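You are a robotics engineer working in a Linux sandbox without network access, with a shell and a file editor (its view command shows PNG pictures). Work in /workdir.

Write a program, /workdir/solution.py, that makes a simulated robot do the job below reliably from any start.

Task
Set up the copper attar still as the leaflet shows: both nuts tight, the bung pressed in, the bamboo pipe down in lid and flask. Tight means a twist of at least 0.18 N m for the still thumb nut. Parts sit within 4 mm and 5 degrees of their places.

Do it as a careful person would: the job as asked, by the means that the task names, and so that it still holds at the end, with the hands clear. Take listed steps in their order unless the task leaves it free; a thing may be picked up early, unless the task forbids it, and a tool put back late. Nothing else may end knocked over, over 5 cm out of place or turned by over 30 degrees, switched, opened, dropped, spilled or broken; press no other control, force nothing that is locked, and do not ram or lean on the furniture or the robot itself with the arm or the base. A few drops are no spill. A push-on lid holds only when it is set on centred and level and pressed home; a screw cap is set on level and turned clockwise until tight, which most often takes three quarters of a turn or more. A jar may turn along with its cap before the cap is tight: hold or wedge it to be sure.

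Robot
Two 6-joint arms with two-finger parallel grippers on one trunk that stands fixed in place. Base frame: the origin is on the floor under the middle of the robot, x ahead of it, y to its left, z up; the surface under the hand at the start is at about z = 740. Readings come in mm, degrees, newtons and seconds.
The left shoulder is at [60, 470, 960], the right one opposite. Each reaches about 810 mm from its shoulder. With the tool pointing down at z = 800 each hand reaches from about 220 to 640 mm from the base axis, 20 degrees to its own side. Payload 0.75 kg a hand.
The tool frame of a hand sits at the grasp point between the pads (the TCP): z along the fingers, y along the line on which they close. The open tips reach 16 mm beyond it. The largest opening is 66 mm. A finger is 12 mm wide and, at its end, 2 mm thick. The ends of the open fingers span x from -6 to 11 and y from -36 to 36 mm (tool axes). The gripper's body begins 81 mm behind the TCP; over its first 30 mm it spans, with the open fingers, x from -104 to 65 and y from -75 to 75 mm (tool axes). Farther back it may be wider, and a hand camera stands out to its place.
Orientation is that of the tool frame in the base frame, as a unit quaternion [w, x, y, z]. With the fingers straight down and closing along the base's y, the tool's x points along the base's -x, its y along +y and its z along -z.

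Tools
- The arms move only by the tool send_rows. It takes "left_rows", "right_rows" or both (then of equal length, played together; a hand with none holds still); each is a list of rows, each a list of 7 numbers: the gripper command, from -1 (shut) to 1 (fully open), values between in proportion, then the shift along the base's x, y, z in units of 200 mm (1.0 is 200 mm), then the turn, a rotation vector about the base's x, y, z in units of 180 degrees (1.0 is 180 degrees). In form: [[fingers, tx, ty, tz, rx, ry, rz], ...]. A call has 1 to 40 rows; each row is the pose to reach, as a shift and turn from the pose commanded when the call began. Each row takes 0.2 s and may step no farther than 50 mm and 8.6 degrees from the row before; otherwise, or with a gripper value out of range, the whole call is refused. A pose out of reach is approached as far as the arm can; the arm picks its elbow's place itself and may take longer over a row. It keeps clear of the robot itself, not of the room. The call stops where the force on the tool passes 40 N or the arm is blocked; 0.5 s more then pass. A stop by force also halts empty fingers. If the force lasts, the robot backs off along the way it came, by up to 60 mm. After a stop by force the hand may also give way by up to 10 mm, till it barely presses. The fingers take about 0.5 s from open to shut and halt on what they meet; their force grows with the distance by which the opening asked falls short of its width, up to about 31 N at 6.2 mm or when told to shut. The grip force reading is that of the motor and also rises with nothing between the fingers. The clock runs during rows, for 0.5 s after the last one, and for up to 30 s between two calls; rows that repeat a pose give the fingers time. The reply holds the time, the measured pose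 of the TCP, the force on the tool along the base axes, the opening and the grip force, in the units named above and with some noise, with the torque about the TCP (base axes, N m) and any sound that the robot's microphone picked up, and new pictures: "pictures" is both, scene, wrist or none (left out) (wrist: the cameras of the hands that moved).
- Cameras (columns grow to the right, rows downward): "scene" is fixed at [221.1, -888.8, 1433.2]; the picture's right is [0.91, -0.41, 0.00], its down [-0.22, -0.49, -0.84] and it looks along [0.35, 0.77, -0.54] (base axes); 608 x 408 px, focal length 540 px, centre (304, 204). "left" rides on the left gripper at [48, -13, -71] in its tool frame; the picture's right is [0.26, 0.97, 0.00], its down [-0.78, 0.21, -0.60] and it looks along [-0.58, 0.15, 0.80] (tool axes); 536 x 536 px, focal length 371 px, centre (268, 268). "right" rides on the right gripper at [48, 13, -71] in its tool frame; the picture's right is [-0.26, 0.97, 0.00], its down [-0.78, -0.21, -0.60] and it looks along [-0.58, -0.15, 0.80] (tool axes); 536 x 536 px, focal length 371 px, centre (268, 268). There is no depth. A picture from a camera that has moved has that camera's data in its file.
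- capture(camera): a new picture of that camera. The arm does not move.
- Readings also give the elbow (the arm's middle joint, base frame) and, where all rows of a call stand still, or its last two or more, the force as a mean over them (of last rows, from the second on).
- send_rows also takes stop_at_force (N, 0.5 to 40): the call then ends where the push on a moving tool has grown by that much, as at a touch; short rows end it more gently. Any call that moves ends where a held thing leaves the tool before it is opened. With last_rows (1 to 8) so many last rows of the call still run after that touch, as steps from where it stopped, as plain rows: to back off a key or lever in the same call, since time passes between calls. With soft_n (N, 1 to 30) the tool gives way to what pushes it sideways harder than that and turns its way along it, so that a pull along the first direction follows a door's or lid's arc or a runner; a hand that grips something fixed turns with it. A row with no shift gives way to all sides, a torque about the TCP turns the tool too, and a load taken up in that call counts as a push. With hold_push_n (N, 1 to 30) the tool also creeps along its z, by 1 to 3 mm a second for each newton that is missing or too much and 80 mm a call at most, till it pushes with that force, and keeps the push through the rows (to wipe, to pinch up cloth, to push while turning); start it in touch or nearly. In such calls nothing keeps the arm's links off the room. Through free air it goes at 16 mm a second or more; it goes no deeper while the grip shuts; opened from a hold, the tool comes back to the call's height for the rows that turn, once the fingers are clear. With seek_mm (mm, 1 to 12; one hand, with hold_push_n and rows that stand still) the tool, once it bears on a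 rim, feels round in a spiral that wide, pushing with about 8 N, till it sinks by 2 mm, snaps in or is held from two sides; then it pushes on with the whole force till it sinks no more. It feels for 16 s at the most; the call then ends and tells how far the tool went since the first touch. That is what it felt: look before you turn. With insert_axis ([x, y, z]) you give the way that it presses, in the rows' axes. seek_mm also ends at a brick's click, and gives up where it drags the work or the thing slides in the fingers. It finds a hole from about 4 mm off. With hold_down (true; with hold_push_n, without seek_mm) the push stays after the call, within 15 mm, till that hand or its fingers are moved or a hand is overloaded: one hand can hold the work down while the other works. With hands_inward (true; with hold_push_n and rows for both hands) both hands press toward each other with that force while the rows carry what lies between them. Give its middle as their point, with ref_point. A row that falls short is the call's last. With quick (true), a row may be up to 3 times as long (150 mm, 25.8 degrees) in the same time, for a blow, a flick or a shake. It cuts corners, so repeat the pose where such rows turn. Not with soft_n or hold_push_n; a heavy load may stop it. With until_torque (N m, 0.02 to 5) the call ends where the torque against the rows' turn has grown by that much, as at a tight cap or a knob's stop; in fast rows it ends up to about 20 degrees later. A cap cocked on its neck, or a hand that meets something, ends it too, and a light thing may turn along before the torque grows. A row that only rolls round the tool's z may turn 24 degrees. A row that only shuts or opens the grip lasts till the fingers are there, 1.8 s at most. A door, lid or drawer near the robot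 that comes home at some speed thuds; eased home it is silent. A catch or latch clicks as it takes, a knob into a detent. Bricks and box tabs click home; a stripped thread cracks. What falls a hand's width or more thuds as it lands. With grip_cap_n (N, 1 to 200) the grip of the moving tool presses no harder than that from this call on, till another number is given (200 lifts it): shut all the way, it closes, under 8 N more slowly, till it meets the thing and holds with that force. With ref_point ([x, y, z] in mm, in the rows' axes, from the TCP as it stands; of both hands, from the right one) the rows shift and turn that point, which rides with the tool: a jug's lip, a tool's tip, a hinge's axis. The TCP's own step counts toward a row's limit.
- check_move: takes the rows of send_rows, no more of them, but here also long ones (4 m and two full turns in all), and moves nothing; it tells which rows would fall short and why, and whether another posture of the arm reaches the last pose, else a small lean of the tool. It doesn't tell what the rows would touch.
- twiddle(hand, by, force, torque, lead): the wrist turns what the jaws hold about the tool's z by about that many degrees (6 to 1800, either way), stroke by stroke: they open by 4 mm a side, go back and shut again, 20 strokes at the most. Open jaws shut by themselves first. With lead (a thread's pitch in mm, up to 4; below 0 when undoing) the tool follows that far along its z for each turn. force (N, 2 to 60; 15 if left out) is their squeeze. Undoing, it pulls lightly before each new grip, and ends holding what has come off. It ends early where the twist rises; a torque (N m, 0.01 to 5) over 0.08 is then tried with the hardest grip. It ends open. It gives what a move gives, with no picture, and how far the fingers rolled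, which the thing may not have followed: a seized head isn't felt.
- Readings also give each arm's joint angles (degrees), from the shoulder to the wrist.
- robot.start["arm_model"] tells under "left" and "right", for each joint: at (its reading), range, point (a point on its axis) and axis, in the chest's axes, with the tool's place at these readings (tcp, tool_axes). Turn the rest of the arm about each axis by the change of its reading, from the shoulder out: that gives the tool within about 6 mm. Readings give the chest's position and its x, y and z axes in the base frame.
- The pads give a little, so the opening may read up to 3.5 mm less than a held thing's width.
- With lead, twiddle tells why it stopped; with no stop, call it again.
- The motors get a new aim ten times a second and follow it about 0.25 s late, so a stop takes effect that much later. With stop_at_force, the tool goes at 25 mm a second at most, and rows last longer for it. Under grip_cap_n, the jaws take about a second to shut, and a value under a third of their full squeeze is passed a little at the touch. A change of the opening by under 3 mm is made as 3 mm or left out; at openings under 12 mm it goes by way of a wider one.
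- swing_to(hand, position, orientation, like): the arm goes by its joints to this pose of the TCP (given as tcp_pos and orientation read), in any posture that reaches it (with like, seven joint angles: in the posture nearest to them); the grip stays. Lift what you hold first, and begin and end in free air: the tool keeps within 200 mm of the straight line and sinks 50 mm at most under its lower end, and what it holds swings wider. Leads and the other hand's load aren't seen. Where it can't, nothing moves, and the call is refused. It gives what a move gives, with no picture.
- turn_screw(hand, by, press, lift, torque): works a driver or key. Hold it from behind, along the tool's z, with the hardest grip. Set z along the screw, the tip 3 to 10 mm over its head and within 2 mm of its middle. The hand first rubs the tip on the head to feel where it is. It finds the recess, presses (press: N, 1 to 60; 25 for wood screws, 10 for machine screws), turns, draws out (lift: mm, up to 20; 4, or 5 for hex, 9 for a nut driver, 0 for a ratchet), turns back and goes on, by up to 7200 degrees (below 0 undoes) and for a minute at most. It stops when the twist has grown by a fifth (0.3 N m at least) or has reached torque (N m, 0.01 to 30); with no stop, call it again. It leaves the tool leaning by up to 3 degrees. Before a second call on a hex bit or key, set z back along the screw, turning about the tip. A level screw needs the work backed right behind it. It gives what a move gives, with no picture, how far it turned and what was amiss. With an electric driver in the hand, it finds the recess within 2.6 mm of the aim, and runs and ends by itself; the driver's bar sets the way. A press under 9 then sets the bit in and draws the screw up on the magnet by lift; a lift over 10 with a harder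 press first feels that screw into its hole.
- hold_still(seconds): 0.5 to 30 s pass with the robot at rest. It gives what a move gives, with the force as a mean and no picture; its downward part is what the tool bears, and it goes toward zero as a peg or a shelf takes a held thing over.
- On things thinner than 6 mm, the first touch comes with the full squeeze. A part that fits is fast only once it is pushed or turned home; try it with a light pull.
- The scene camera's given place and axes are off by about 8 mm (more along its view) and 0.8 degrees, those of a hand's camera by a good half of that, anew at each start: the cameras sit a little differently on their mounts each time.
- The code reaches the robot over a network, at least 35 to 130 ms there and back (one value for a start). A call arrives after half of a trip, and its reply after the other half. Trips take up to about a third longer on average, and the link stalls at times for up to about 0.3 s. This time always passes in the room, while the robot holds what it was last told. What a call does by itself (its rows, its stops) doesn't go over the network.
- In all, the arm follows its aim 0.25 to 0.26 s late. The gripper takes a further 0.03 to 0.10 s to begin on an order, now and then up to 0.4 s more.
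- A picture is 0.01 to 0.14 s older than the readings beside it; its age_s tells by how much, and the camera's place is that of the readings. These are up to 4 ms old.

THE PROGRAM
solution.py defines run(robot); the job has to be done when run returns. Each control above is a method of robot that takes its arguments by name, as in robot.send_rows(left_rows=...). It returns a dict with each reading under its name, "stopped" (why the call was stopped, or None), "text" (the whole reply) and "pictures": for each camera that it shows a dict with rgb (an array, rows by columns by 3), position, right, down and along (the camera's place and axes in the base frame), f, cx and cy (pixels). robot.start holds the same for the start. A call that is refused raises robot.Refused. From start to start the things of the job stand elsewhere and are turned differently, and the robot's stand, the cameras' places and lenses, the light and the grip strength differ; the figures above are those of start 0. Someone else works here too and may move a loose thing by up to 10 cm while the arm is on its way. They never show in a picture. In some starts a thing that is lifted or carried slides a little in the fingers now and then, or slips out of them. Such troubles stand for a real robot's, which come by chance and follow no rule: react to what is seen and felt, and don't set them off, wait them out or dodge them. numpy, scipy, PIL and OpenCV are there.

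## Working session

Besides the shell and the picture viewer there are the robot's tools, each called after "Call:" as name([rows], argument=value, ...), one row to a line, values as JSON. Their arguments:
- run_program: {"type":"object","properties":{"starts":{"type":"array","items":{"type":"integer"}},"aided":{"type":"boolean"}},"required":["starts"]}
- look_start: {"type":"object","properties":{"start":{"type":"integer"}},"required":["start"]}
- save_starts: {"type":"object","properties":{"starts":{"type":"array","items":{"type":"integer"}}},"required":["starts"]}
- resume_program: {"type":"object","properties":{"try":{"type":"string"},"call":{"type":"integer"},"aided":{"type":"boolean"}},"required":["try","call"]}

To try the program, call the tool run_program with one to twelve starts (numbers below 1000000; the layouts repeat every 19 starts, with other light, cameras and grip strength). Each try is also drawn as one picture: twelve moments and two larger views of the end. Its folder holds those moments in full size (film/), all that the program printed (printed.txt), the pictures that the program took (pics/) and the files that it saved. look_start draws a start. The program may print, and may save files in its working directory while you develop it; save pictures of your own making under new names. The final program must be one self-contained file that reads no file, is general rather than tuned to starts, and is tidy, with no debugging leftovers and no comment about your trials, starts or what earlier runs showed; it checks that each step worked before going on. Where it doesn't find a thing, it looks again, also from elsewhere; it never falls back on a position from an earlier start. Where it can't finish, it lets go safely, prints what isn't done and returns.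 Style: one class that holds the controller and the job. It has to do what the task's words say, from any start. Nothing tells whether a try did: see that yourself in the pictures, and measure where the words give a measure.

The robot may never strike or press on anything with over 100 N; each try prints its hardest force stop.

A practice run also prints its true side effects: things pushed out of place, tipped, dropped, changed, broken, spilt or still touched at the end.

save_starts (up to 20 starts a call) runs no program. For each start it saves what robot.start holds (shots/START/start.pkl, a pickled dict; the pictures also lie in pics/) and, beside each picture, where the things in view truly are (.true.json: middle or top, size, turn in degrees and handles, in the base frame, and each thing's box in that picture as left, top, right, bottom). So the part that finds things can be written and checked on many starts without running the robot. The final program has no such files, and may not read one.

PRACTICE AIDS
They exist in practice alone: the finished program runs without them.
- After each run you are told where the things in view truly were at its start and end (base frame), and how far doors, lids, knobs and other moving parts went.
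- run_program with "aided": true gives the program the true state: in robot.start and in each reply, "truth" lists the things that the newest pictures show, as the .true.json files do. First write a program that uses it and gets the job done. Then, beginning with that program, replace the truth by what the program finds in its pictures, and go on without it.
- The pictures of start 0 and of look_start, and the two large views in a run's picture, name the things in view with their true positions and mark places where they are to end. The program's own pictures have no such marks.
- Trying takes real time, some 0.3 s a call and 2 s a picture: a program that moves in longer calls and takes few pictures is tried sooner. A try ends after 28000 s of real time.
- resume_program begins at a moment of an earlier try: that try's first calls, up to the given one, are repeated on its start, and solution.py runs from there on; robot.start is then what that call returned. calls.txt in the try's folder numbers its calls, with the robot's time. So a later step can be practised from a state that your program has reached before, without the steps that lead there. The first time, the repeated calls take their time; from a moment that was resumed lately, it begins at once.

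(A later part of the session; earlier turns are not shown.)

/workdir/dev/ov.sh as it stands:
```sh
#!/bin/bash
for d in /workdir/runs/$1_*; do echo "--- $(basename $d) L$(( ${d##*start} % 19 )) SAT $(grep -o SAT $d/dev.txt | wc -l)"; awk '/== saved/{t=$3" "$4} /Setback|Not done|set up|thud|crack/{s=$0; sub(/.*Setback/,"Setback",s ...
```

```bash
cd /workdir; cat dev/hooks.py; bash dev/ov.sh 055; tail -60 runs/055_start124/dev.txt
```

```text
# ---- dev hooks
import time as _t, pickle as _pk
DEBUG=True
np.set_printoptions(suppress=True,linewidth=200)
_N={'clay stove':'stove','spirit burner':'burner','still pot':'pot','steam sieve':'sieve','petal basket':'basket','sealing ring':'ring','still lid':'lid','cooling tub':'tub','receiver flask':'flask','bamboo pipe':'pipe','still thumb nut':'nut','cork bung':'bung','nut holder':'holder','pipe holder':'rack','leaflet':'leaflet'}
def _f(a,n=1): return '('+','.join('%.*f'%(n,x) for x in a)+')'
_LOG=open('dev.txt','w')
_print=print
def print(*a,**k): _print(*a,**k,file=_LOG,flush=True)
def _state(b): return dict(arms=[dict(vars(a)) for a in b.arms],things={n:t.pose for n,t in b.things.items()},rest={k:v for k,v in vars(b).items() if k not in('arms','things','robot','reply')})
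def save(b,tag):
    _pk.dump(_state(b),open('state_%s.pkl'%tag,'wb'));print('\n== saved',tag,'call',b.robot.n,'t=%d'%b.reply['time_s'],'cpu %d'%_t.process_time())
def restore(b,f):
    s=_pk.load(open(f,'rb'))
    for a,d in zip(b.arms,s['arms']): vars(a).update(d);a.body=body_points(a.side)
    for n,p in s['things'].items(): b.suppose(n,p)
    vars(b).update(s['rest'])
    for t in b.threads.values(): vars(t).setdefault('excess',0.0)
    if not b.outlying.any(): b.outlying=distance_from([Record(shape=shape_of(n),pose=p) for n,p in _pk.load(open(f[:f.rindex('/')]+'/state_insta_burner.pkl','rb'))['things'].items() if n!='leaflet'])
def _wrap(name,show):
    f=getattr(StillBuilder,name)
    def g(self,*a,**k):
        try: r=f(self,*a,**k)
        except RuntimeError:
            if name in('confirm','measure'): _snap(self,'FAIL '+name,2)
            raise
        show(self,r,*a,**k);return r
    setattr(StillBuilder,name,g)
_last={}
_V=open('views.pkl','wb')
def _snap(b,tag,n=1):
    s=_state(b);s['rest'].pop('outlying');s['rest'].pop('ground',0)
    for a in s['arms']: a.pop('window');a.pop('body')
    _pk.dump((tag,b.robot.n,s,[(c,v.arm.name,v.joints,v.gap,v.lens,[x.pose for x in v.blinds]) for c,v in _last['v'][-n:]]),_V);_V.flush()
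_wrap('photograph',lambda b,r,*a:_last.update(v=(_last.get('v',[])+[(b.robot.n,r)])[-4:]))
_wrap('agreement',lambda b,r,*a:_last.update(s=r))
_wrap('plan',lambda b,r,n,*a,**k:print(' plan',n,r.arm.name,'cost %.1f'%r.cost,'tilt %.0f'%lean(r.grasp@DOWN),'w',r.hold.width,'at',_f(b.things[n].pose[:3,3],0),'lean %.0f'%lean(b.things[n].pose),'' if r.spot is None else 'via'+_f(r.spot[:2,3],0)) or _last.update(g=r.grasp))
_wrap('confirm',lambda b,r,a,n:print('  confirm#%d %.2f'%(b.robot.n,_last['s']),end='') or _snap(b,'confirm '+n))
_wrap('pick',lambda b,r,n,p:print('  gap',b.reading(p.arm,'finger_gap')))
_P=shift(3,0,13)
_wrap('measure',lambda b,r,a,*k:print('  hold#%d'%(b.robot.n),_f(difference(inverse(_P)@a.in_hand@_last.get('g',inverse(a.in_hand))@_P,SAME))) or _snap(b,'hold '+a.held,2))
_wrap('inspect',lambda b,r,n,*a:print('  inspect#%d %.2f'%(b.robot.n,_last['s']),r) or _snap(b,'inspect '+n,3))
def _sound(b,r,*a,**k):
    for k,v in b.reply.items():
        if 'sound' in k or 'heard' in k: print('  SOUND#%d'%b.robot.n,v)
_wrap('send',_sound)
def _tr(b,arm,*what):
    r=b.robot.capture(camera=arm.name);t=r.get('truth')
    if not t: return
    t=t['things'] if isinstance(t,dict) else t
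    print('  truth',[(x['name'].split()[-1],_f(x['centre'],0),x.get('yaw'),x.get('tilt')) for x in t if any(w in x['name'] for w in what or('pot','thumb')) and 'holder' not in x['name']])
_wrap('see_pot',lambda b,r:_snap(b,'see_pot',2))
_persist=StillBuilder.persist
_skip=[None]
def _p(b,step,name):
    tag=step.__name__[:5]+'_'+name
    if _skip[0] and _skip[0]!=tag: return True
    _skip[0]=None
    save(b,tag);r=_persist(b,step,name)
    if name=='parts': print({n:_f(t.pose[:3,3],0) for n,t in b.things.items() if n in NUTS},[n for n in SHAPES if n not in b.things])
    return r
StillBuilder.persist=_p
_wrap('find',lambda b,r,v,n,**k:k and print('  find',n,r,_f(b.things[n].pose[:3,3]) if r else '','lean %d'%lean(b.things[n].pose) if r else ''))
_wrap('look_closely',lambda b,r,n:print('  close#%d'%b.robot.n,n,r,'%.2f'%_last['s']) or _snap(b,'close '+n,2))
def resume(robot,d,tag,state=None):
    b=StillBuilder(Logged(robot));restore(b,'/workdir/runs/%s/state_%s.pkl'%(d,state or tag));_skip[0]=tag;return b
def _rep(b,tag):
    views=[b.photograph(a) for a in b.arms if not a.parked]
    for names in (['lid'],['flask','bung'],['pipe']): b.refit(views,names,IN_SEAT)
    s=inverse(b.things['stove'].pose);P=s@b.things['pipe'].pose
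    print('\n',tag,'spout',_f(apply(s@b.things['lid'].pose,[0,0,50])),'foot',_f(b.on_stove('flask')),'bung',_f(b.on_stove('bung')),'short',_f(apply(P,[-LEG_X,0,56])),'long',_f(apply(P,[LEG_X,0,0])),'rot',_f(rotation_vector(P)))
--- 055_start114 L0 SAT 1
insta_pipe call: The still is set up.
--- 055_start117 L3 SAT 4
insta_burner call: Setback: the burner isn't where it was.
centr_pot call: Setback: the pot doesn't sit straight in the stove.
insta_pipe call: The still is set up.
--- 055_start121 L7 SAT 0
--- 055_start122 L8 SAT 0
--- 055_start123 L9 SAT 0
insta_pipe call: Setback: the right arm stopped: stopped in row 6 (right hand): the held thing left the tool; the commanded pose is now the measure
insta_pipe call: The still is set up.
--- 055_start124 L10 SAT 0
clamp_lid call: Setback: the left arm stopped: stopped in row 4 (left hand): the held thing left the tool; the commanded pose is now the measured 
clamp_lid call: Setback: the left arm stopped: stopped in row 4 (left hand): the held thing left the tool; the commanded pose is now the measured 
clamp_lid call: Setback: the left arm stopped: stopped in row 2 (left hand): the held thing left the tool; the commanded pose is now the measured 
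clamp_lid call: Setback: the left arm stopped: stopped in row 4 (left hand): the held thing left the tool; the commanded pose is now the measured 
clamp_lid call: Setback: the left arm stopped: stopped in row 3 (left hand): the held thing left the tool; the commanded pose is now the measured 
clamp_lid call: Not done: clamp lid, centre pot, install tub, install flask, install bung, press home bung, line up flask, install pipe.
--- 055_start125 L11 SAT 1
insta_pipe call: The still is set up.
--- 055_start126 L12 SAT 0
--- 055_start128 L14 SAT 4
centr_pot call: Setback: the pot doesn't sit straight in the stove.
insta_pipe call: The still is set up.
 | 0.08 end#703 2.94 [0.4 2.3 1.3] 25.9 [620.4  35.1 903.9]
 -0.9/2.1 -1.4/1.2 | 0.09 end#707 3.01 [ 0.5  2.7 -0.5] 25.6 [620.4  35.1 903.9]
 | 0.14 end#709 3.08 [0.7 3.  0.8] 25.6 [620.4  35.1 903.9]
  nut 2 [0.67, 0.89] | 0.10 end#713 3.15 [0.5 1.5 0.8] 25.9 [621.2  36.2 903. ]
 | 0.05 end#715 3.22 [0.2 1.9 0.6] 26.3 [621.2  36.2 903. ]
 | 0.10 end#717 3.29 [ 0.3  2.1 -0.3] 25.9 [621.2  36.2 903. ]
 | 0.08 end#719 3.36 [0.2 3.8 0.2] 25.9 [621.2  36.2 903. ]
 | 0.12 end#721 3.43 [ 0.6  3.2 -0.3] 25.6 [621.2  36.2 903. ]
 | 0.10 end#723 3.50 [0.9 3.3 0.1] 25.9 [621.2  36.2 903. ]
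  nut 2 [0.4, 0.9] | 0.11 end#727 3.57 [1.  1.9 1.9] 25.2 [618.1  40.8 903.3]
 | 0.09 end#729 3.64 [0.4 2.9 2. ] 25.2 [618.1  40.8 903.3]
 | 0.05 end#731 3.71 [-1.1 -0.2  2.6] 24.5 [618.1  40.8 903.3]
 | 0.05 end#733 3.78 [-0.   3.3  2. ] 24.8 [618.1  40.8 903.3]
 |Setback: the left arm stopped: stopped in row 4 (left hand): the held thing left the tool; the commanded pose is now the measured one.
  stove [0.87, 0.84]  lid [0.4, 0.81]  lid [0.93, 0.91]  nut 1 [0.74, 0.73]  nut 2 [0.46, 0.9]  pot [-1.5  5. ] [-1.8  5.7]
  misfit 5.8 z1.0 t0.3
 plan lid left cost 6.6 tilt 31 w 26 at (551,40,897) lean 0 
  confirm#751 0.95 36.6/4.1!2 31.6/0.4!1 18.5/1.9 11.2/0.7!1 8.2/0.2 8.2/0.2 6.1/0.0 |  confirm#759 0.96 2.8/0.4 2.7/0.4 -1.5/0.6 | 0.5/4.3 1.8/3.8 1.8/3.8 2.3/2.2 | 1.6/2.7 1.7/3.2 1.6/1.7 1.5/0.8 2.0/4.4 2.9/2.5 2.9/2.5 3.4/1.3 | 1.6/3.6 1.8/2.5 1.9/2.3 1.7/3.1 0.9/2.7 0.8/2.2 0.7/2.2Setback: the left arm stopped: stopped in row 2 (left hand): the held thing left the tool; the commanded pose is now the measured one.
  stove [0.82, 0.79]  lid [0.26, 0.79]  lid [0.93, 0.9]  nut 1 [0.73, 0.84]  nut 2 [0.54, 0.87]  pot [29.1  2.8] [28.1  2.7]
  misfit 4.1 z4.1 t23.0
 plan lid left cost 12.6 tilt 54 w 26 at (548,10,894) lean 23 
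  confirm#801 0.93 28.6/4.0 12.0/1.6 11.0/1.1 10.6/1.0 4.8/0.4 |  confirm#807 0.96 3.9/0.4 -1.6/0.6 | 2.2/3.9 3.1/2.9 3.2/2.7 3.1/2.3 | 2.2/6.2 2.2/5.7 2.6/3.3 2.5/2.3 2.0/2.5 2.6/1.5 | 2.8/0.4 2.7/0.4 2.8/0.2 2.9/1.4 2.4/1.1 2.7/1.8 2.7/2.4 1.9/2.5 |  stove [0.91, 0.87]  lid [0.75, 0.77]  lid [0.93, 0.9]  nut 1 [0.55, 0.79]  nut 2 [0.69, 0.88]  pot [0.3 1.3] [0.3 0.3]
  misfit 4.9 z0.9 t0.5
  nut 2 [0.91, 0.89] 22.1/2.9 6.3/0.3 4.9/0.3 4.3/0.5 -2.3/1.3 0.1/2.5 2.8/0.3 3.0/0.9 -2.9/0.3 0.6/1.0 |  nut 2 [0.93, 0.92] | 0.08 end#860 3.86 [0.  2.3 1.1] 25.9 [619.7  34.8 901.9]
 | -0.08 end#862 3.94 [0.1 2.3 1. ] 25.6 [619.7  34.8 901.9]
 | 0.09 end#864 4.03 [-0.4  1.3  1.5] 25.6 [619.7  34.8 901.9]
 | 0.03 end#866 4.11 [-0.3  1.4  1. ] 25.6 [619.7  34.8 901.9]
 | 0.10 end#868 4.19 [0.7 4.4 1.6] 25.6 [619.7  34.8 901.9]
  nut 2 [0.44, 0.91] | 0.07 end#872 4.28 [-0.2  2.   1.4] 25.6 [621.2  37.7 902.1]
 | 0.02 end#874 4.36 [-0.7  1.9  0.7] 25.6 [621.2  37.7 902.1]
 | 0.11 end#876 4.44 [-0.3  2.2  0.7] 25.6 [621.2  37.7 902.1]
 -0.0/1.1 | 0.06 end#879 4.53 [0.2 1.8 1.1] 25.6 [621.2  37.7 902.1]
 | 0.07 end#881 4.61 [0.3 0.5 0.6] 25.6 [621.2  37.7 902.1]
  nut 2 [0.94, 0.91] | 0.07 end#885 4.69 [-0.1  0.4  1.1] 25.6 [621.   37.7 901.9]
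 | 0.10 end#887 4.78 [0.8 0.9 2.2] 25.6 [621.   37.7 901.9]
 | 0.08 end#889 4.86 [0.  1.1 1. ] 25.6 [621.   37.7 901.9]
 | 0.10 end#891 4.94 [-0.1  2.4  1.6] 25.6 [621.   37.7 901.9]
 | 0.07 end#893 5.03 [0.1 2.1 0.9] 25.6 [621.   37.7 901.9]
  nut 2 [0.49, 0.9] | 0.12 0.01 end#898 5.11 [-0.2  1.6  0.9] 25.6 [619.6  39.6 901.4]
 | 0.09 0.04 end#901 5.19 [0.6 1.5 1.2] 25.6 [619.6  39.6 901.4]
 | 0.08 0.01 end#904 5.28 [-0.1  2.3  1. ] 25.6 [619.6  39.6 901.4]
 0.1/2.1 0.3/0.7 | 0.06 0.11 end#909 5.36 [0.4 2.3 2. ] 25.6 [619.6  39.6 901.4]
 | 0.12 0.10 end#912 5.44 [0.2 2.4 0.8] 25.6 [619.6  39.6 901.4]
  nut 2 [0.89, 0.91] 1.4/1.0 -2.0/0.5 | 0.18 0.09 end#919 5.53 [-0.1  3.5  0.3] 25.2 [618.8  40.8 901. ]
 0.2/2.2 0.4/1.9 1.1/1.2 1.2/1.2 0.9/1.4 -2.8/1.3 0.4/0.6 | 0.05 0.08 end#929 5.61 [0.7 4.1 2.4] 25.2 [618.8  40.8 901. ]
 -0.1/2.4 0.6/1.4 | 0.08 0.08 end#934 5.69 [0.8 2.7 2.8] 25.2 [618.8  40.8 901. ]
 0.9/1.7 -0.6/0.8 | 0.10 0.08 end#939 5.78 [0.5 1.9 0.8] 25.6 [618.8  40.8 901. ]
 | 0.09 0.09 end#942 5.86 [0.3 2.8 1.4] 25.6 [618.8  40.8 901. ]
  nut 2 [0.94, 0.92] | 0.13 0.09 end#947 5.94 [0.6 2.8 2.1] 25.6 [618.6  40.8 900.8]
  nut 2 [0.93, 0.91] | 0.16 0.26 end#952 6.03 [0.2 4.1 2.6] 24.8 [618.6  41.  900.8]
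  nut 2 [0.41, 0.89] | 0.27 end#956 6.07 [0.6 0.4 0.9] 25.9 [618.6  35.8 900.5]
  nut 2 [0.93, 0.9] | 0.14Setback: the left arm stopped: stopped in row 4 (left hand): the held thing left the tool; the commanded pose is now the measured one.
  stove [0.91, 0.89]  lid [0.55, 0.78]  lid [0.94, 0.91]  nut 1 [0.9, 0.9]  nut 2 [0.85, 0.89]  pot [-0.2  3.7] [-0.8  2.7]
  misfit 4.0 z1.4 t0.2
  nut 2 [0.91, 0.89] 23.1/2.2 18.5/1.8 6.5/0.7 4.7/0.8 1.8/0.3 |  nut 2 [0.93, 0.92] 1.6/1.4 -4.0/0.4 -4.8/1.1 0.3/0.4 | 0.16 0.35 end#991 6.18 [0.7 4.2 2.6] 25.9 [622.2  34.8 899.6]
  nut 2 [0.89, 0.91] -0.3/0.8 | 0.11 0.31 end#997 6.25 [1.6 6.  1.9] 25.6 [621.1  36.  899.8]
  nut 2 [0.92, 0.9] | 0.13 0.35 end#1002 6.32 [1.4 3.5 2.4] 25.6 [621.4  36.  900. ]
  nut 2 [0.91, 0.9] | 0.14 0.28 end#1007 6.39 [1.7 2.5 2.2] 25.6 [621.4  36.  900. ]
  nut 2 [0.93, 0.91] | 0.07Setback: the left arm stopped: stopped in row 3 (left hand): the held thing left the tool; the commanded pose is now the measured one.
Not done: clamp lid, centre pot, install tub, install flask, install bung, press home bung, line up flask, install pipe.
```

```bash
cd /workdir; cat src/h_class_work.py
```

```text
    # ------------------------------------------------------------ planning

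    def posture_costs(self, arm, maps, poses, stroke, opening):
        """How awkward each tool pose is, with a straight stroke upward from it (inf: impossible)."""
        joints, costs = self.solve(arm, poses), np.full(poses.shape[:-2], np.inf)
        room = np.minimum(joint_room(joints), joint_room(self.solve(arm, shift(z=stroke) @ poses)))
        tilt = lean(poses @ DOWN)
        able = (room > -1.5) & (tilt < 62)
        costs[able] = (tilt[able] / 22) ** 2 + crowding(maps, poses[able], arm.body, opening)
        costs[able] += 20 / (1 + np.maximum(room[able], 0)) + 40 * np.maximum(-room[able], 0)
        costs[able] += np.where(clearance(maps, forearm_points(poses[able], joints[able])) < 10, np.inf, 0)
        return costs

    def grasp_costs(self, name, maps, poses, stroke):
        """Posture costs of a part's grasps, by arm, grip, tilt and yaw."""
        return np.array([[self.posture_costs(arm, maps, tools, stroke, hold.opening)
                          for tools, hold in zip(poses, grips_of(name))] for arm in self.arms])

    def seat_pose(self, name):
        under = SEATS[name].base
        base = self.things[under].pose if under in self.built else self.seat_pose(under)
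        if name == "flask":
            base = shift(*(base - self.things["stove"].pose)[:3, 3]) @ self.things["stove"].pose
        if name == "pipe":
            span = (base[:3, 3] - apply(self.things["lid"].pose, 50 * UP)) * (1, 1, 0)
            base = shift(*base[:3, 3] - span / 2) @ turn(Z, np.degrees(np.arctan2(span[Y], span[X])))
        return base @ SEATS[name].at

    def free_spots(self, name, maps):
        """Places on the table with room to set a part down, spread over what the arms reach."""
        if name == "pipe":
            return [self.things["rack"].pose @ shift(z=STANDS_AT[name][0])] if "rack" in self.things else []
        room = CELL * cv2.distanceTransform(np.uint8((self.outlying < 16) & (maps[0] < TABLE + 1)), cv2.DIST_L2, 5)
        needed = length(shape_of(name).points[:, :2]).max() + 10
        spots = []
        for x, y in itertools.product((230, 390), range(-560, 560, 160)):
            block_of = np.stack(np.meshgrid(x + np.arange(0, 160, 8), y + np.arange(0, 160, 8)), axis=-1).reshape(-1, 2)
            spare = np.minimum(room[map_cells(block_of)], block_of[:, X] - 190) - needed
            if spare.max() > 0:
                spots.append(shift(*block_of[np.minimum(spare, 50).argmax()], TABLE))
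        return spots

    def plan(self, name, aside=False, change=None):
        """Chooses arm and grasp for taking a part to its seat, or to a spot from where that works better.

        With a change, the part is only to be moved by that much where it is.
        """
        thing, maps = self.things[name], self.free_room(name)
        if not thing.shape.period:
            level = np.cross(UP, thing.pose[:3, Z]) @ thing.pose[:3, :3]
            thing.pose = thing.pose @ turn(Z, np.degrees(np.arctan2(level[Y], level[X])))
        grasps, own = grasps_of(name)
        own += sum(5 * (abs(lean(grasps @ DOWN) - tilt) < 8) for tilt in self.failed_tilts[name])
        period = thing.shape.period
        picking = own + self.grasp_costs(name, maps, thing.pose @ grasps, 40)
        if change is None:
            seated = shift(z=SEATS[name].short) @ self.seat_pose(name)
            placing = best_by_symmetry(self.grasp_costs(name, maps, seated @ grasps, SEATS[name].top + HOVER), period)
        else:
            placing = self.grasp_costs(name, self.free_room(name, *self.built), change @ thing.pose @ grasps, 40)
        placing[:, [hold.rake != 0 for hold in grips_of(name)]] = np.inf
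        options = [] if aside else [(picking + placing, None)]
        if aside or change is None and (picking + placing).min() > picking.min() + placing.min() + 5:
            for spot in self.free_spots(name, maps):
                there = self.grasp_costs(name, maps, spot @ grasps, 40)
                for yaw in range(0, period % 360 or 1, 10):
                    turned_there = np.roll(there, -yaw // 10, axis=-1)
                    onward = (own + turned_there + placing).min() - own.min() + 4
                    options.append((picking + best_by_symmetry(turned_there, period) + onward, spot @ turn(Z, yaw)))
        costs, spot = min(options, key=lambda option: option[0].min(), default=(picking + np.inf, None))
        choice = np.unravel_index(costs.argmin(), costs.shape)
        plans = [Record(arm=self.arms[choice[0]], hold=grips_of(name)[choice[1]],
                        grasp=grasps[choice[1:]], source=thing.pose, spot=spot, cost=costs.min())]
        if not period and lean(thing.pose) > 30 and costs.min() > RIGHTING_COST:
            plans += self.righting_plans(name, maps)
        best = min(plans, key=lambda plan: plan.cost)
        if np.isinf(best.cost):
            raise RuntimeError(f"no grasp takes the {name} to its place")
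        return best

    def righting_plans(self, name, maps):
        """Grasps on a round part that has fallen over, each with a spot to set it down as nearly upright as may be."""
        thing, with_it, plans = self.things[name], self.free_room(), []
        attitudes = np.array([resting(thing.shape, turn(X, slant) @ turn(Z, spin * side))
                              for slant in range(0, 130, 15) for spin in (60, 90, 120) for side in BOTH])
        spots = np.reshape([spot @ turn(Z, yaw) @ attitudes
                            for spot in self.free_spots(name, maps) for yaw in range(0, 360, 30)], (-1, 4, 4))
        for arm, hold, tilt in itertools.product(self.arms, grips_of(name), range(0, 360, 10)):
            grasps = turn(Z, GRIP_YAWS) @ hold.at @ shift(z=2.5) @ turn(Y, tilt) @ HANGING
            picking = hold.cost + self.posture_costs(arm, with_it, thing.pose @ grasps, 40, hold.opening)
            if len(spots) and not hold.rake and np.isfinite(picking.min()):
                there = self.posture_costs(arm, maps, spots @ grasps[0], 40, hold.opening) + 0.6 * lean(spots)
                plans.append(Record(arm=arm, hold=hold, grasp=grasps[picking.argmin()], source=thing.pose,
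                                    spot=spots[there.argmin()], cost=RIGHTING_COST + picking.min() + there.min()))
        return plans

    # ------------------------------------------------------------ handling

    def confirm(self, arm, name):
        """Looks at a part from where the hand is, and corrects its place unless other things hide it."""
        view, before = self.photograph(arm), self.things[name].pose
        if self.best_pose([view], name, [before], SLIDING, (10, 6, 4)) < SEEN:
            self.things[name].pose = before
            if self.edges_in(view, name).count > 30:
                raise RuntimeError(f"the {name} isn't where it was")

    def approach(self, name, plan):
        plan.arm.plan, plan.arm.opening = plan, 66
        self.travel(plan.arm, shift(z=40) @ self.things[name].pose @ plan.grasp)
        self.confirm(plan.arm, name)

    def take_hold(self, name, plan):
        arm = plan.arm
        self.approach(name, plan)
        arm.opening = plan.hold.opening
        self.lower(arm, self.things[name].pose @ plan.grasp, 6, FINGERTIPS, 2)
        self.confirm(arm, name)
        self.straddle(arm, self.things[name].pose @ plan.grasp, 0.8)
        self.set_fingers(arm, plan.hold.width + 3)
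        self.set_fingers(arm, 0)
        self.check_grip(arm, name, plan.hold)
        in_hand = inverse(self.tool(arm)) @ self.things[name].pose
        centring = plan.hold.rake - apply(in_hand @ plan.grasp, FINGERTIPS)[:, Y].mean()
        arm.held, arm.in_hand = name, shift(y=centring) @ in_hand

    def pick(self, name, plan):
        self.take_hold(name, plan)
        self.rise(plan.arm, 40, 5)
        self.check_grip(plan.arm, name, plan.hold)

    def check_grip(self, arm, name, hold):
        if abs(self.reading(arm, "finger_gap") + 1.5 - hold.width) > 4.5:
            raise RuntimeError(f"the {name} isn't in the fingers")

    def let_go(self, arm, opening=0.0):
        gap = self.reading(arm, "finger_gap")
        arm.held = None
        self.set_fingers(arm, gap + 4)
        self.set_fingers(arm, max(opening, gap + 10))
        self.rise(arm, 50)

    def stack(self, name, without=None):
        """A part, with those that shift along with it."""
        mates = [part for stack in STACKS if name in stack for part in stack]
        return [name] + [part for part in mates if part in self.built and part not in (name, without)]

    def track(self, views, name, spread):
        """Sees where a part of the closed pot is now; the others have slid along with it."""
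        before = self.things[name].pose
        score = self.refit(views, [name], spread)
        moved = (self.things[name].pose - before)[:2, 3]
        if score < SEEN - 0.1 or length(moved) > 3 * spread[X]:
            self.things[name].pose = before
            raise RuntimeError(f"the {name} isn't where it was")
        for part in {*self.stack("pot"), "lid"} - {name}:
            self.things[part].pose = shift(*moved) @ self.things[part].pose

    def follow_lid(self):
        """Takes the closed pot's pose from its lid, which shows far better."""
        pot = self.things["pot"].pose
        moved = facing_like(self.things["lid"].pose @ inverse(SEATS["lid"].at), pot) @ inverse(pot)
        for name in self.stack("pot"):
            self.things[name].pose = moved @ self.things[name].pose
        self.things["ring"].pose = self.seat_pose("ring")

    def fit_base(self, views, name):
        """Sees where the things are that a part goes onto."""
        if name in (*NUTS, "pipe"):
            self.track(views, "lid", NUDGED)
            self.follow_lid()
        self.refit(views, self.stack(SEATS[name].base, name), NUDGED / 4 if name in NUTS else NUDGED)

    def measure(self, arm, at_seat=True):
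        """Sees, with each camera at hand, where the held part and what it goes onto truly are."""
        views = [self.photograph(each) for each in self.arms if not each.parked]
        name, tool = arm.held, self.tool(arm)
        if at_seat:
            self.fit_base(views, name)
        score = self.refit(views, [name], IN_FINGERS, tool @ shift(*FINGERTIPS.mean(axis=0)))
        if score < SEEN - 0.1:
            raise RuntimeError(f"the {name} doesn't show in the fingers")
        arm.in_hand = inverse(tool) @ self.things[name].pose

    def handiest(self, arm, goal, stroke, opening):
        """Of the turns that leave the held part the same at its goal, the one that suits the arm best."""
        spins = turn(Z, np.arange(0, 360, shape_of(arm.held).period or 5))
        maps = self.free_room(arm.held)
        poses = goal @ spins @ inverse(arm.in_hand)
        costs = np.min([self.posture_costs(arm, maps, shift(z=short) @ poses, stroke, opening) + 5 * short
                        for short in (0, 2, 4)], axis=0)
        if np.isinf(costs.min()):
            raise RuntimeError(f"the {arm.held} sits too awkwardly in the fingers")
        return spins[costs.argmin()]

    def set_down(self, arm, spot):
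        name, opening = arm.held, arm.plan.hold.opening
        spot = spot @ self.handiest(arm, spot, HOVER, opening)
        tool = spot @ inverse(arm.in_hand)
        self.travel(arm, shift(z=HOVER + 10) @ tool)
        self.check_grip(arm, name, arm.plan.hold)
        self.lower(arm, tool, 3, FINGERTIPS, 3)
        self.lower(arm, tool, -5, FINGERTIPS)
        self.let_go(arm, opening)
        self.things[name].pose = spot

    def near_seat(self, name):
        if "stove" not in self.things or SEATS[name].base not in self.built:
            return False
        sideways, height, _ = self.misfit(name)
        return sideways < 6 and -SEATS[name].sunk - 5 < height < SEATS[name].gate - 2

    def misfit(self, name):
        """How far a part is from its seat: sideways, in height, and by its lean."""
        offset = inverse(self.seat_pose(name)) @ self.things[name].pose
        keys = SEATS[name].keys
        sideways = length((apply(offset, keys)[:, None] - keys)[..., :2]).min(axis=1).max()
        return sideways, (apply(offset, keys) - keys)[:, Z].mean(), lean(offset)

    def sits(self, name, short=0.0, within=3.5):
        sideways, height, slant = self.misfit(name)
        DEBUG and print("  misfit %.1f z%.1f t%.1f" % (sideways, height, slant))
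        return sideways < within and -3 - SEATS[name].sunk < height < short + 2.5 and slant < 4.5

    def put_in(self, name, plan):
        """Threads the held part into its seat, and keeps hold of it till it is seen to be there."""
        arm, place = plan.arm, SEATS[name]
        hover, spin = place.top + HOVER, None

        def goal():
            return self.seat_pose(name) @ spin @ inverse(arm.in_hand)

        def in_reach():
            return spin is not None and all(self.reaches(arm, shift(z=z) @ goal(), 8) for z in (place.short, place.gate))

        def down_to(height, *precision):
            return self.lower(arm, goal(), height, apply(arm.in_hand, place.keys), *precision)

        for _ in range(6):
            if not in_reach():
                spin = self.handiest(arm, shift(z=place.short) @ self.seat_pose(name), hover, plan.hold.opening)
                self.travel(arm, shift(z=hover) @ goal())
                self.check_grip(arm, name, plan.hold)
                self.look_at(name, [Record(arm=arm, joints=arm.aim)], elevation=25)
            self.measure(arm)
            if not in_reach():
                continue
            if place.play < 2:
                down_to(place.gate + 9, 1.5, 6)
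                self.measure(arm)
            height = down_to(place.gate + 2.5, 0.4 * place.play, 2.5, place.gate - 1)
            if height < place.gate + 4.5:
                height = down_to(place.short, 1.2 if place.play > 1 or place.short else np.inf)
            if name in NUTS and height > place.proud + 2.5:
                self.feel_for_hole(arm)
            self.check_grip(arm, name, plan.hold)
            self.measure(arm)
            if self.sits(name, max(place.proud, place.short)):
                return
            self.rise(arm, hover - self.misfit(name)[1] + 4, 5)
            arm.trim = np.zeros(6)
            if not arm.in_step:
                self.travel(arm, shift(z=hover) @ goal(), alone=False)
        raise RuntimeError(f"the {name} doesn't go into its seat")

    def inspect(self, name, proud):
        """Looks at a part that has been let go; tells whether it is in its seat."""
        views = self.look_at(name, [self.photograph(arm) for arm in self.arms if not arm.parked])
        if name == "lid":
            self.track(views, name, NUDGED)
        self.fit_base(views, name)
        score = self.refit(views, [name], IN_SEAT)
        return self.sits(name, proud) and score > SEEN

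    def stroke_for(self, name, lowest):
        """The arm and the grasps, in turning order, that make the best stroke on a nut at this place.

        The fingers' flanks keep well clear of the spout, since rubbing on it feels like a tight nut.
        """
        maps, options = self.free_room(name), []
        flanks = np.array([point for point in finger_points(NUT_OPENING - 6) if point[Z] < 0])
        for arm, tilt, skew in itertools.product(self.arms, np.arange(-45, 46, 2.5), (0, -10, 10, -15, 15, -20, 20)):
            slanted = shift(z=10.5 - skew ** 2 / 300) @ turn(X, skew) @ turn(Y, -tilt) @ HANGING
            grasps = turn(Z, -np.arange(0, 360, STROKE_STEP)) @ slanted
            poses = shift(*lowest) @ grasps
            costs = self.posture_costs(arm, maps, poses, 5, NUT_OPENING) + abs(tilt) / 5 + skew ** 2 / 20
            able = np.isfinite(costs)
            costs[able] += 2 * crowding(maps, poses[able], flanks, NUT_OPENING)
            joints = self.solve(arm, poses)
            costs[abs(joints - np.roll(joints, 1, axis=0)).max(axis=1) > 3 * STROKE_STEP] = np.inf
            for first in np.flatnonzero(np.isfinite(costs)):
                order = (first + np.arange(280 // STROKE_STEP)) % len(costs)
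                total = np.maximum.accumulate(costs[order])[1:] + 800 / STROKE_STEP / np.arange(1, len(order))
                options.append((total.min(), arm, grasps[order[:total.argmin() + 2]]))
        cost, *choice = min(options, key=lambda option: option[0], default=[np.inf])
        if np.isinf(cost):
            raise RuntimeError(f"no hand can turn the {name}")
        return choice

    def clearest(self, arm, name, poses):
        """The first of the tool poses from which the lid hides least of a nut."""
        points = apply(self.things[name].pose, 1.3 * shape_of(name).points[::5])
        sights = ((pose @ arm.mount)[:3, 3] - points for pose in poses)
        return np.argmin([(first_hit(self.things["lid"], points, unit(sight)) < length(sight)).sum() for sight in sights])

    def screw(self, name, turns):
        """Turns a nut clockwise, stroke by stroke, till it has had so many turns in all or is tight.

        It ends early where the pot has slid out of the stroke's reach.
        """
        nut, thread = self.things[name], self.threads[name]
        arm, stroke = self.stroke_for(name, nut.pose[:3, 3] - UP * max(self.misfit(name)[1], 0))

        def poses():
            return shift(*nut.pose[:3, 3]) @ stroke

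        def swing_back(first, last):
            self.follow(arm, [arm.aim, *self.solve(arm, poses()[steps_between(first, last)])])

        at = watch = self.clearest(arm, name, poses())
        arm.opening, seen_at, begun = 44, -1.0, thread.turns
        self.travel(arm, shift(z=25) @ poses()[watch])
        self.track([self.photograph(arm)], name, ON_STUD)
        self.lower(arm, poses()[watch], 1, FINGERTIPS, 1.8)
        while thread.turns < turns and not self.is_tight(name):
            if thread.turns > min(seen_at + 0.4, FEWEST_TURNS):
                swing_back(at, watch)
                self.track([self.photograph(arm)], name, ON_STUD)
                at, seen_at = watch, thread.turns
                if thread.turns > begun and joint_room(self.solve(arm, poses())).min() < -1.9:
                    break
            if at:
                swing_back(at, 0)
            self.straddle(arm, shift(z=1) @ poses()[0], 1.8)
            at = self.turn_once(arm, name, poses()[:2 + int(360 * (turns - thread.turns) / STROKE_STEP)])
            DEBUG and print(" end#%d %.2f" % (self.robot.n, thread.turns), np.round(self.tool(arm)[:3, 3] - poses()[at][:3, 3], 1), self.reading(arm, "finger_gap"), np.round(nut.pose[:3, 3], 1))
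            arm.opening = NUT_OPENING + max(0, 10 - lean(stroke[0] @ DOWN) / 3)
        self.let_go(arm, arm.opening)

    def turn_once(self, arm, name, poses):
        """Grips a nut and turns it through the poses, feeling its twist; tells at which pose it ended.

        The twist is the torque reading, less what that showed while the nut ran freely. A nut that
        resists works its way out of the fingers, so the stroke ends there for a new grip. Only a
        twist that is there from a stroke's beginning counts towards tightness.
        """
        thread, path, at, twist = self.threads[name], self.solve(arm, poses), 0, 0.0
        while at < len(path) - 1 and twist < 0.75 * TIGHT:
            piece = path[at + 1:at + (4 if thread.turns > EASY_TURNS else 13)]
            trying = not at and thread.turns > FEWEST_TURNS
            arm.opening = NUT_SQUEEZE
            self.follow(arm, [arm.aim] * (1 + trying) + list(piece), rest=0)
            self.check_grip(arm, name, GRIPS["nut"][0])
            at += len(piece)
            thread.turns += len(piece) * STROKE_STEP / 360
            thread.torques.append(self.reading(arm, "torque")[Z])
            twist = thread.torques[-1] - np.median(thread.torques)
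            if trying:
                thread.excess += max(twist - TIGHT, 0)
            DEBUG and print(" %.2f" % thread.torques[-1], end="")
        return at

    def is_tight(self, name):
        """Whether a nut that is down has borne more than the twist asked for: once by far, or time and again."""
        return self.threads[name].excess > 0.6 * TIGHT

    def on_stove(self, name):
        """Where a part stands along and across the stove."""
        return (inverse(self.things["stove"].pose) @ self.things[name].pose)[:2, 3]

    def see_pot(self):
        """Sees where the closed pot and its spout are on the stove: it can slide on its lugs and rock about them."""
        views = self.look_at("pot", [], 2, 35)
        for name in ("ring", "lid"):
            self.things[name].pose = self.seat_pose(name)
        self.refit(views, ["stove"], NUDGED)
        self.refit(views, ["lid", "pot", "ring"], ROCKED, self.things["pot"].pose @ shift(*LUGS.mean(axis=0)))
        self.refit(views, ["lid"], NUDGED)
        self.follow_lid()
        for name in self.stack("pot")[1:]:
            self.things[name].pose = self.seat_pose(name)
        for name in NUTS:
            self.refit(views, [name], ON_STUD)
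        return np.mean([self.on_stove(name) for name in NUTS], axis=0), self.on_stove("lid")

    def see_receiver(self):
        """Sees where spout, tub and flask stand on the stove."""
        for name in ("tub", "flask", "bung"):
            self.things[name].pose = self.seat_pose(name)
        views = self.look_at("flask", self.look_at("lid", [], 1, 50, 60), 2, 45, 30)
        for names in (["stove"], ["lid"], ["tub"], self.stack("flask")):
            if self.refit(views, names, NUDGED) < SEEN + 0.1 and self.refit(views, names, 2 * IN_SEAT) < SEEN:
                raise RuntimeError(f"the {names[0]} isn't where it was")
        return [self.on_stove(name) for name in ("lid", "tub", "flask")]

    def nudge(self, name, change, lift, keys=np.zeros((1, 3))):
        """Lifts a part a little in its seat and changes its pose, with its key points on a straight way.

        Where it doesn't come down again, it is taken back towards where it was.
        """
        plan = self.plan(name, change=change)
        arm = plan.arm
        self.take_hold(name, plan)
        start, keys = self.tool(arm), apply(arm.in_hand, keys)
        middle = shift(*keys.mean(axis=0))
        ends = start @ middle, change @ start @ middle
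        if lift:
            self.lower(arm, start, lift, keys, 2.5, lift - 1.5)
            way = shift(z=lift) @ self.between(*ends, 6) @ inverse(middle)
            self.follow(arm, self.solve(arm, way) + arm.aim - self.solve(arm, shift(z=lift) @ start))
        for share, height in ((1, lift), (0.5, 2 * lift), (0, 2 * lift)):
            goal = partway(*ends, share) @ inverse(middle)
            if lift:
                self.lower(arm, goal, height, keys, 1.2)
            if self.lower(arm, goal, 0, keys, 0.6) < 3:
                break
        self.let_go(arm, plan.hold.opening)

    def along_stove(self, way):
        return shift(*self.things["stove"].pose[:2, :2] @ way)
```

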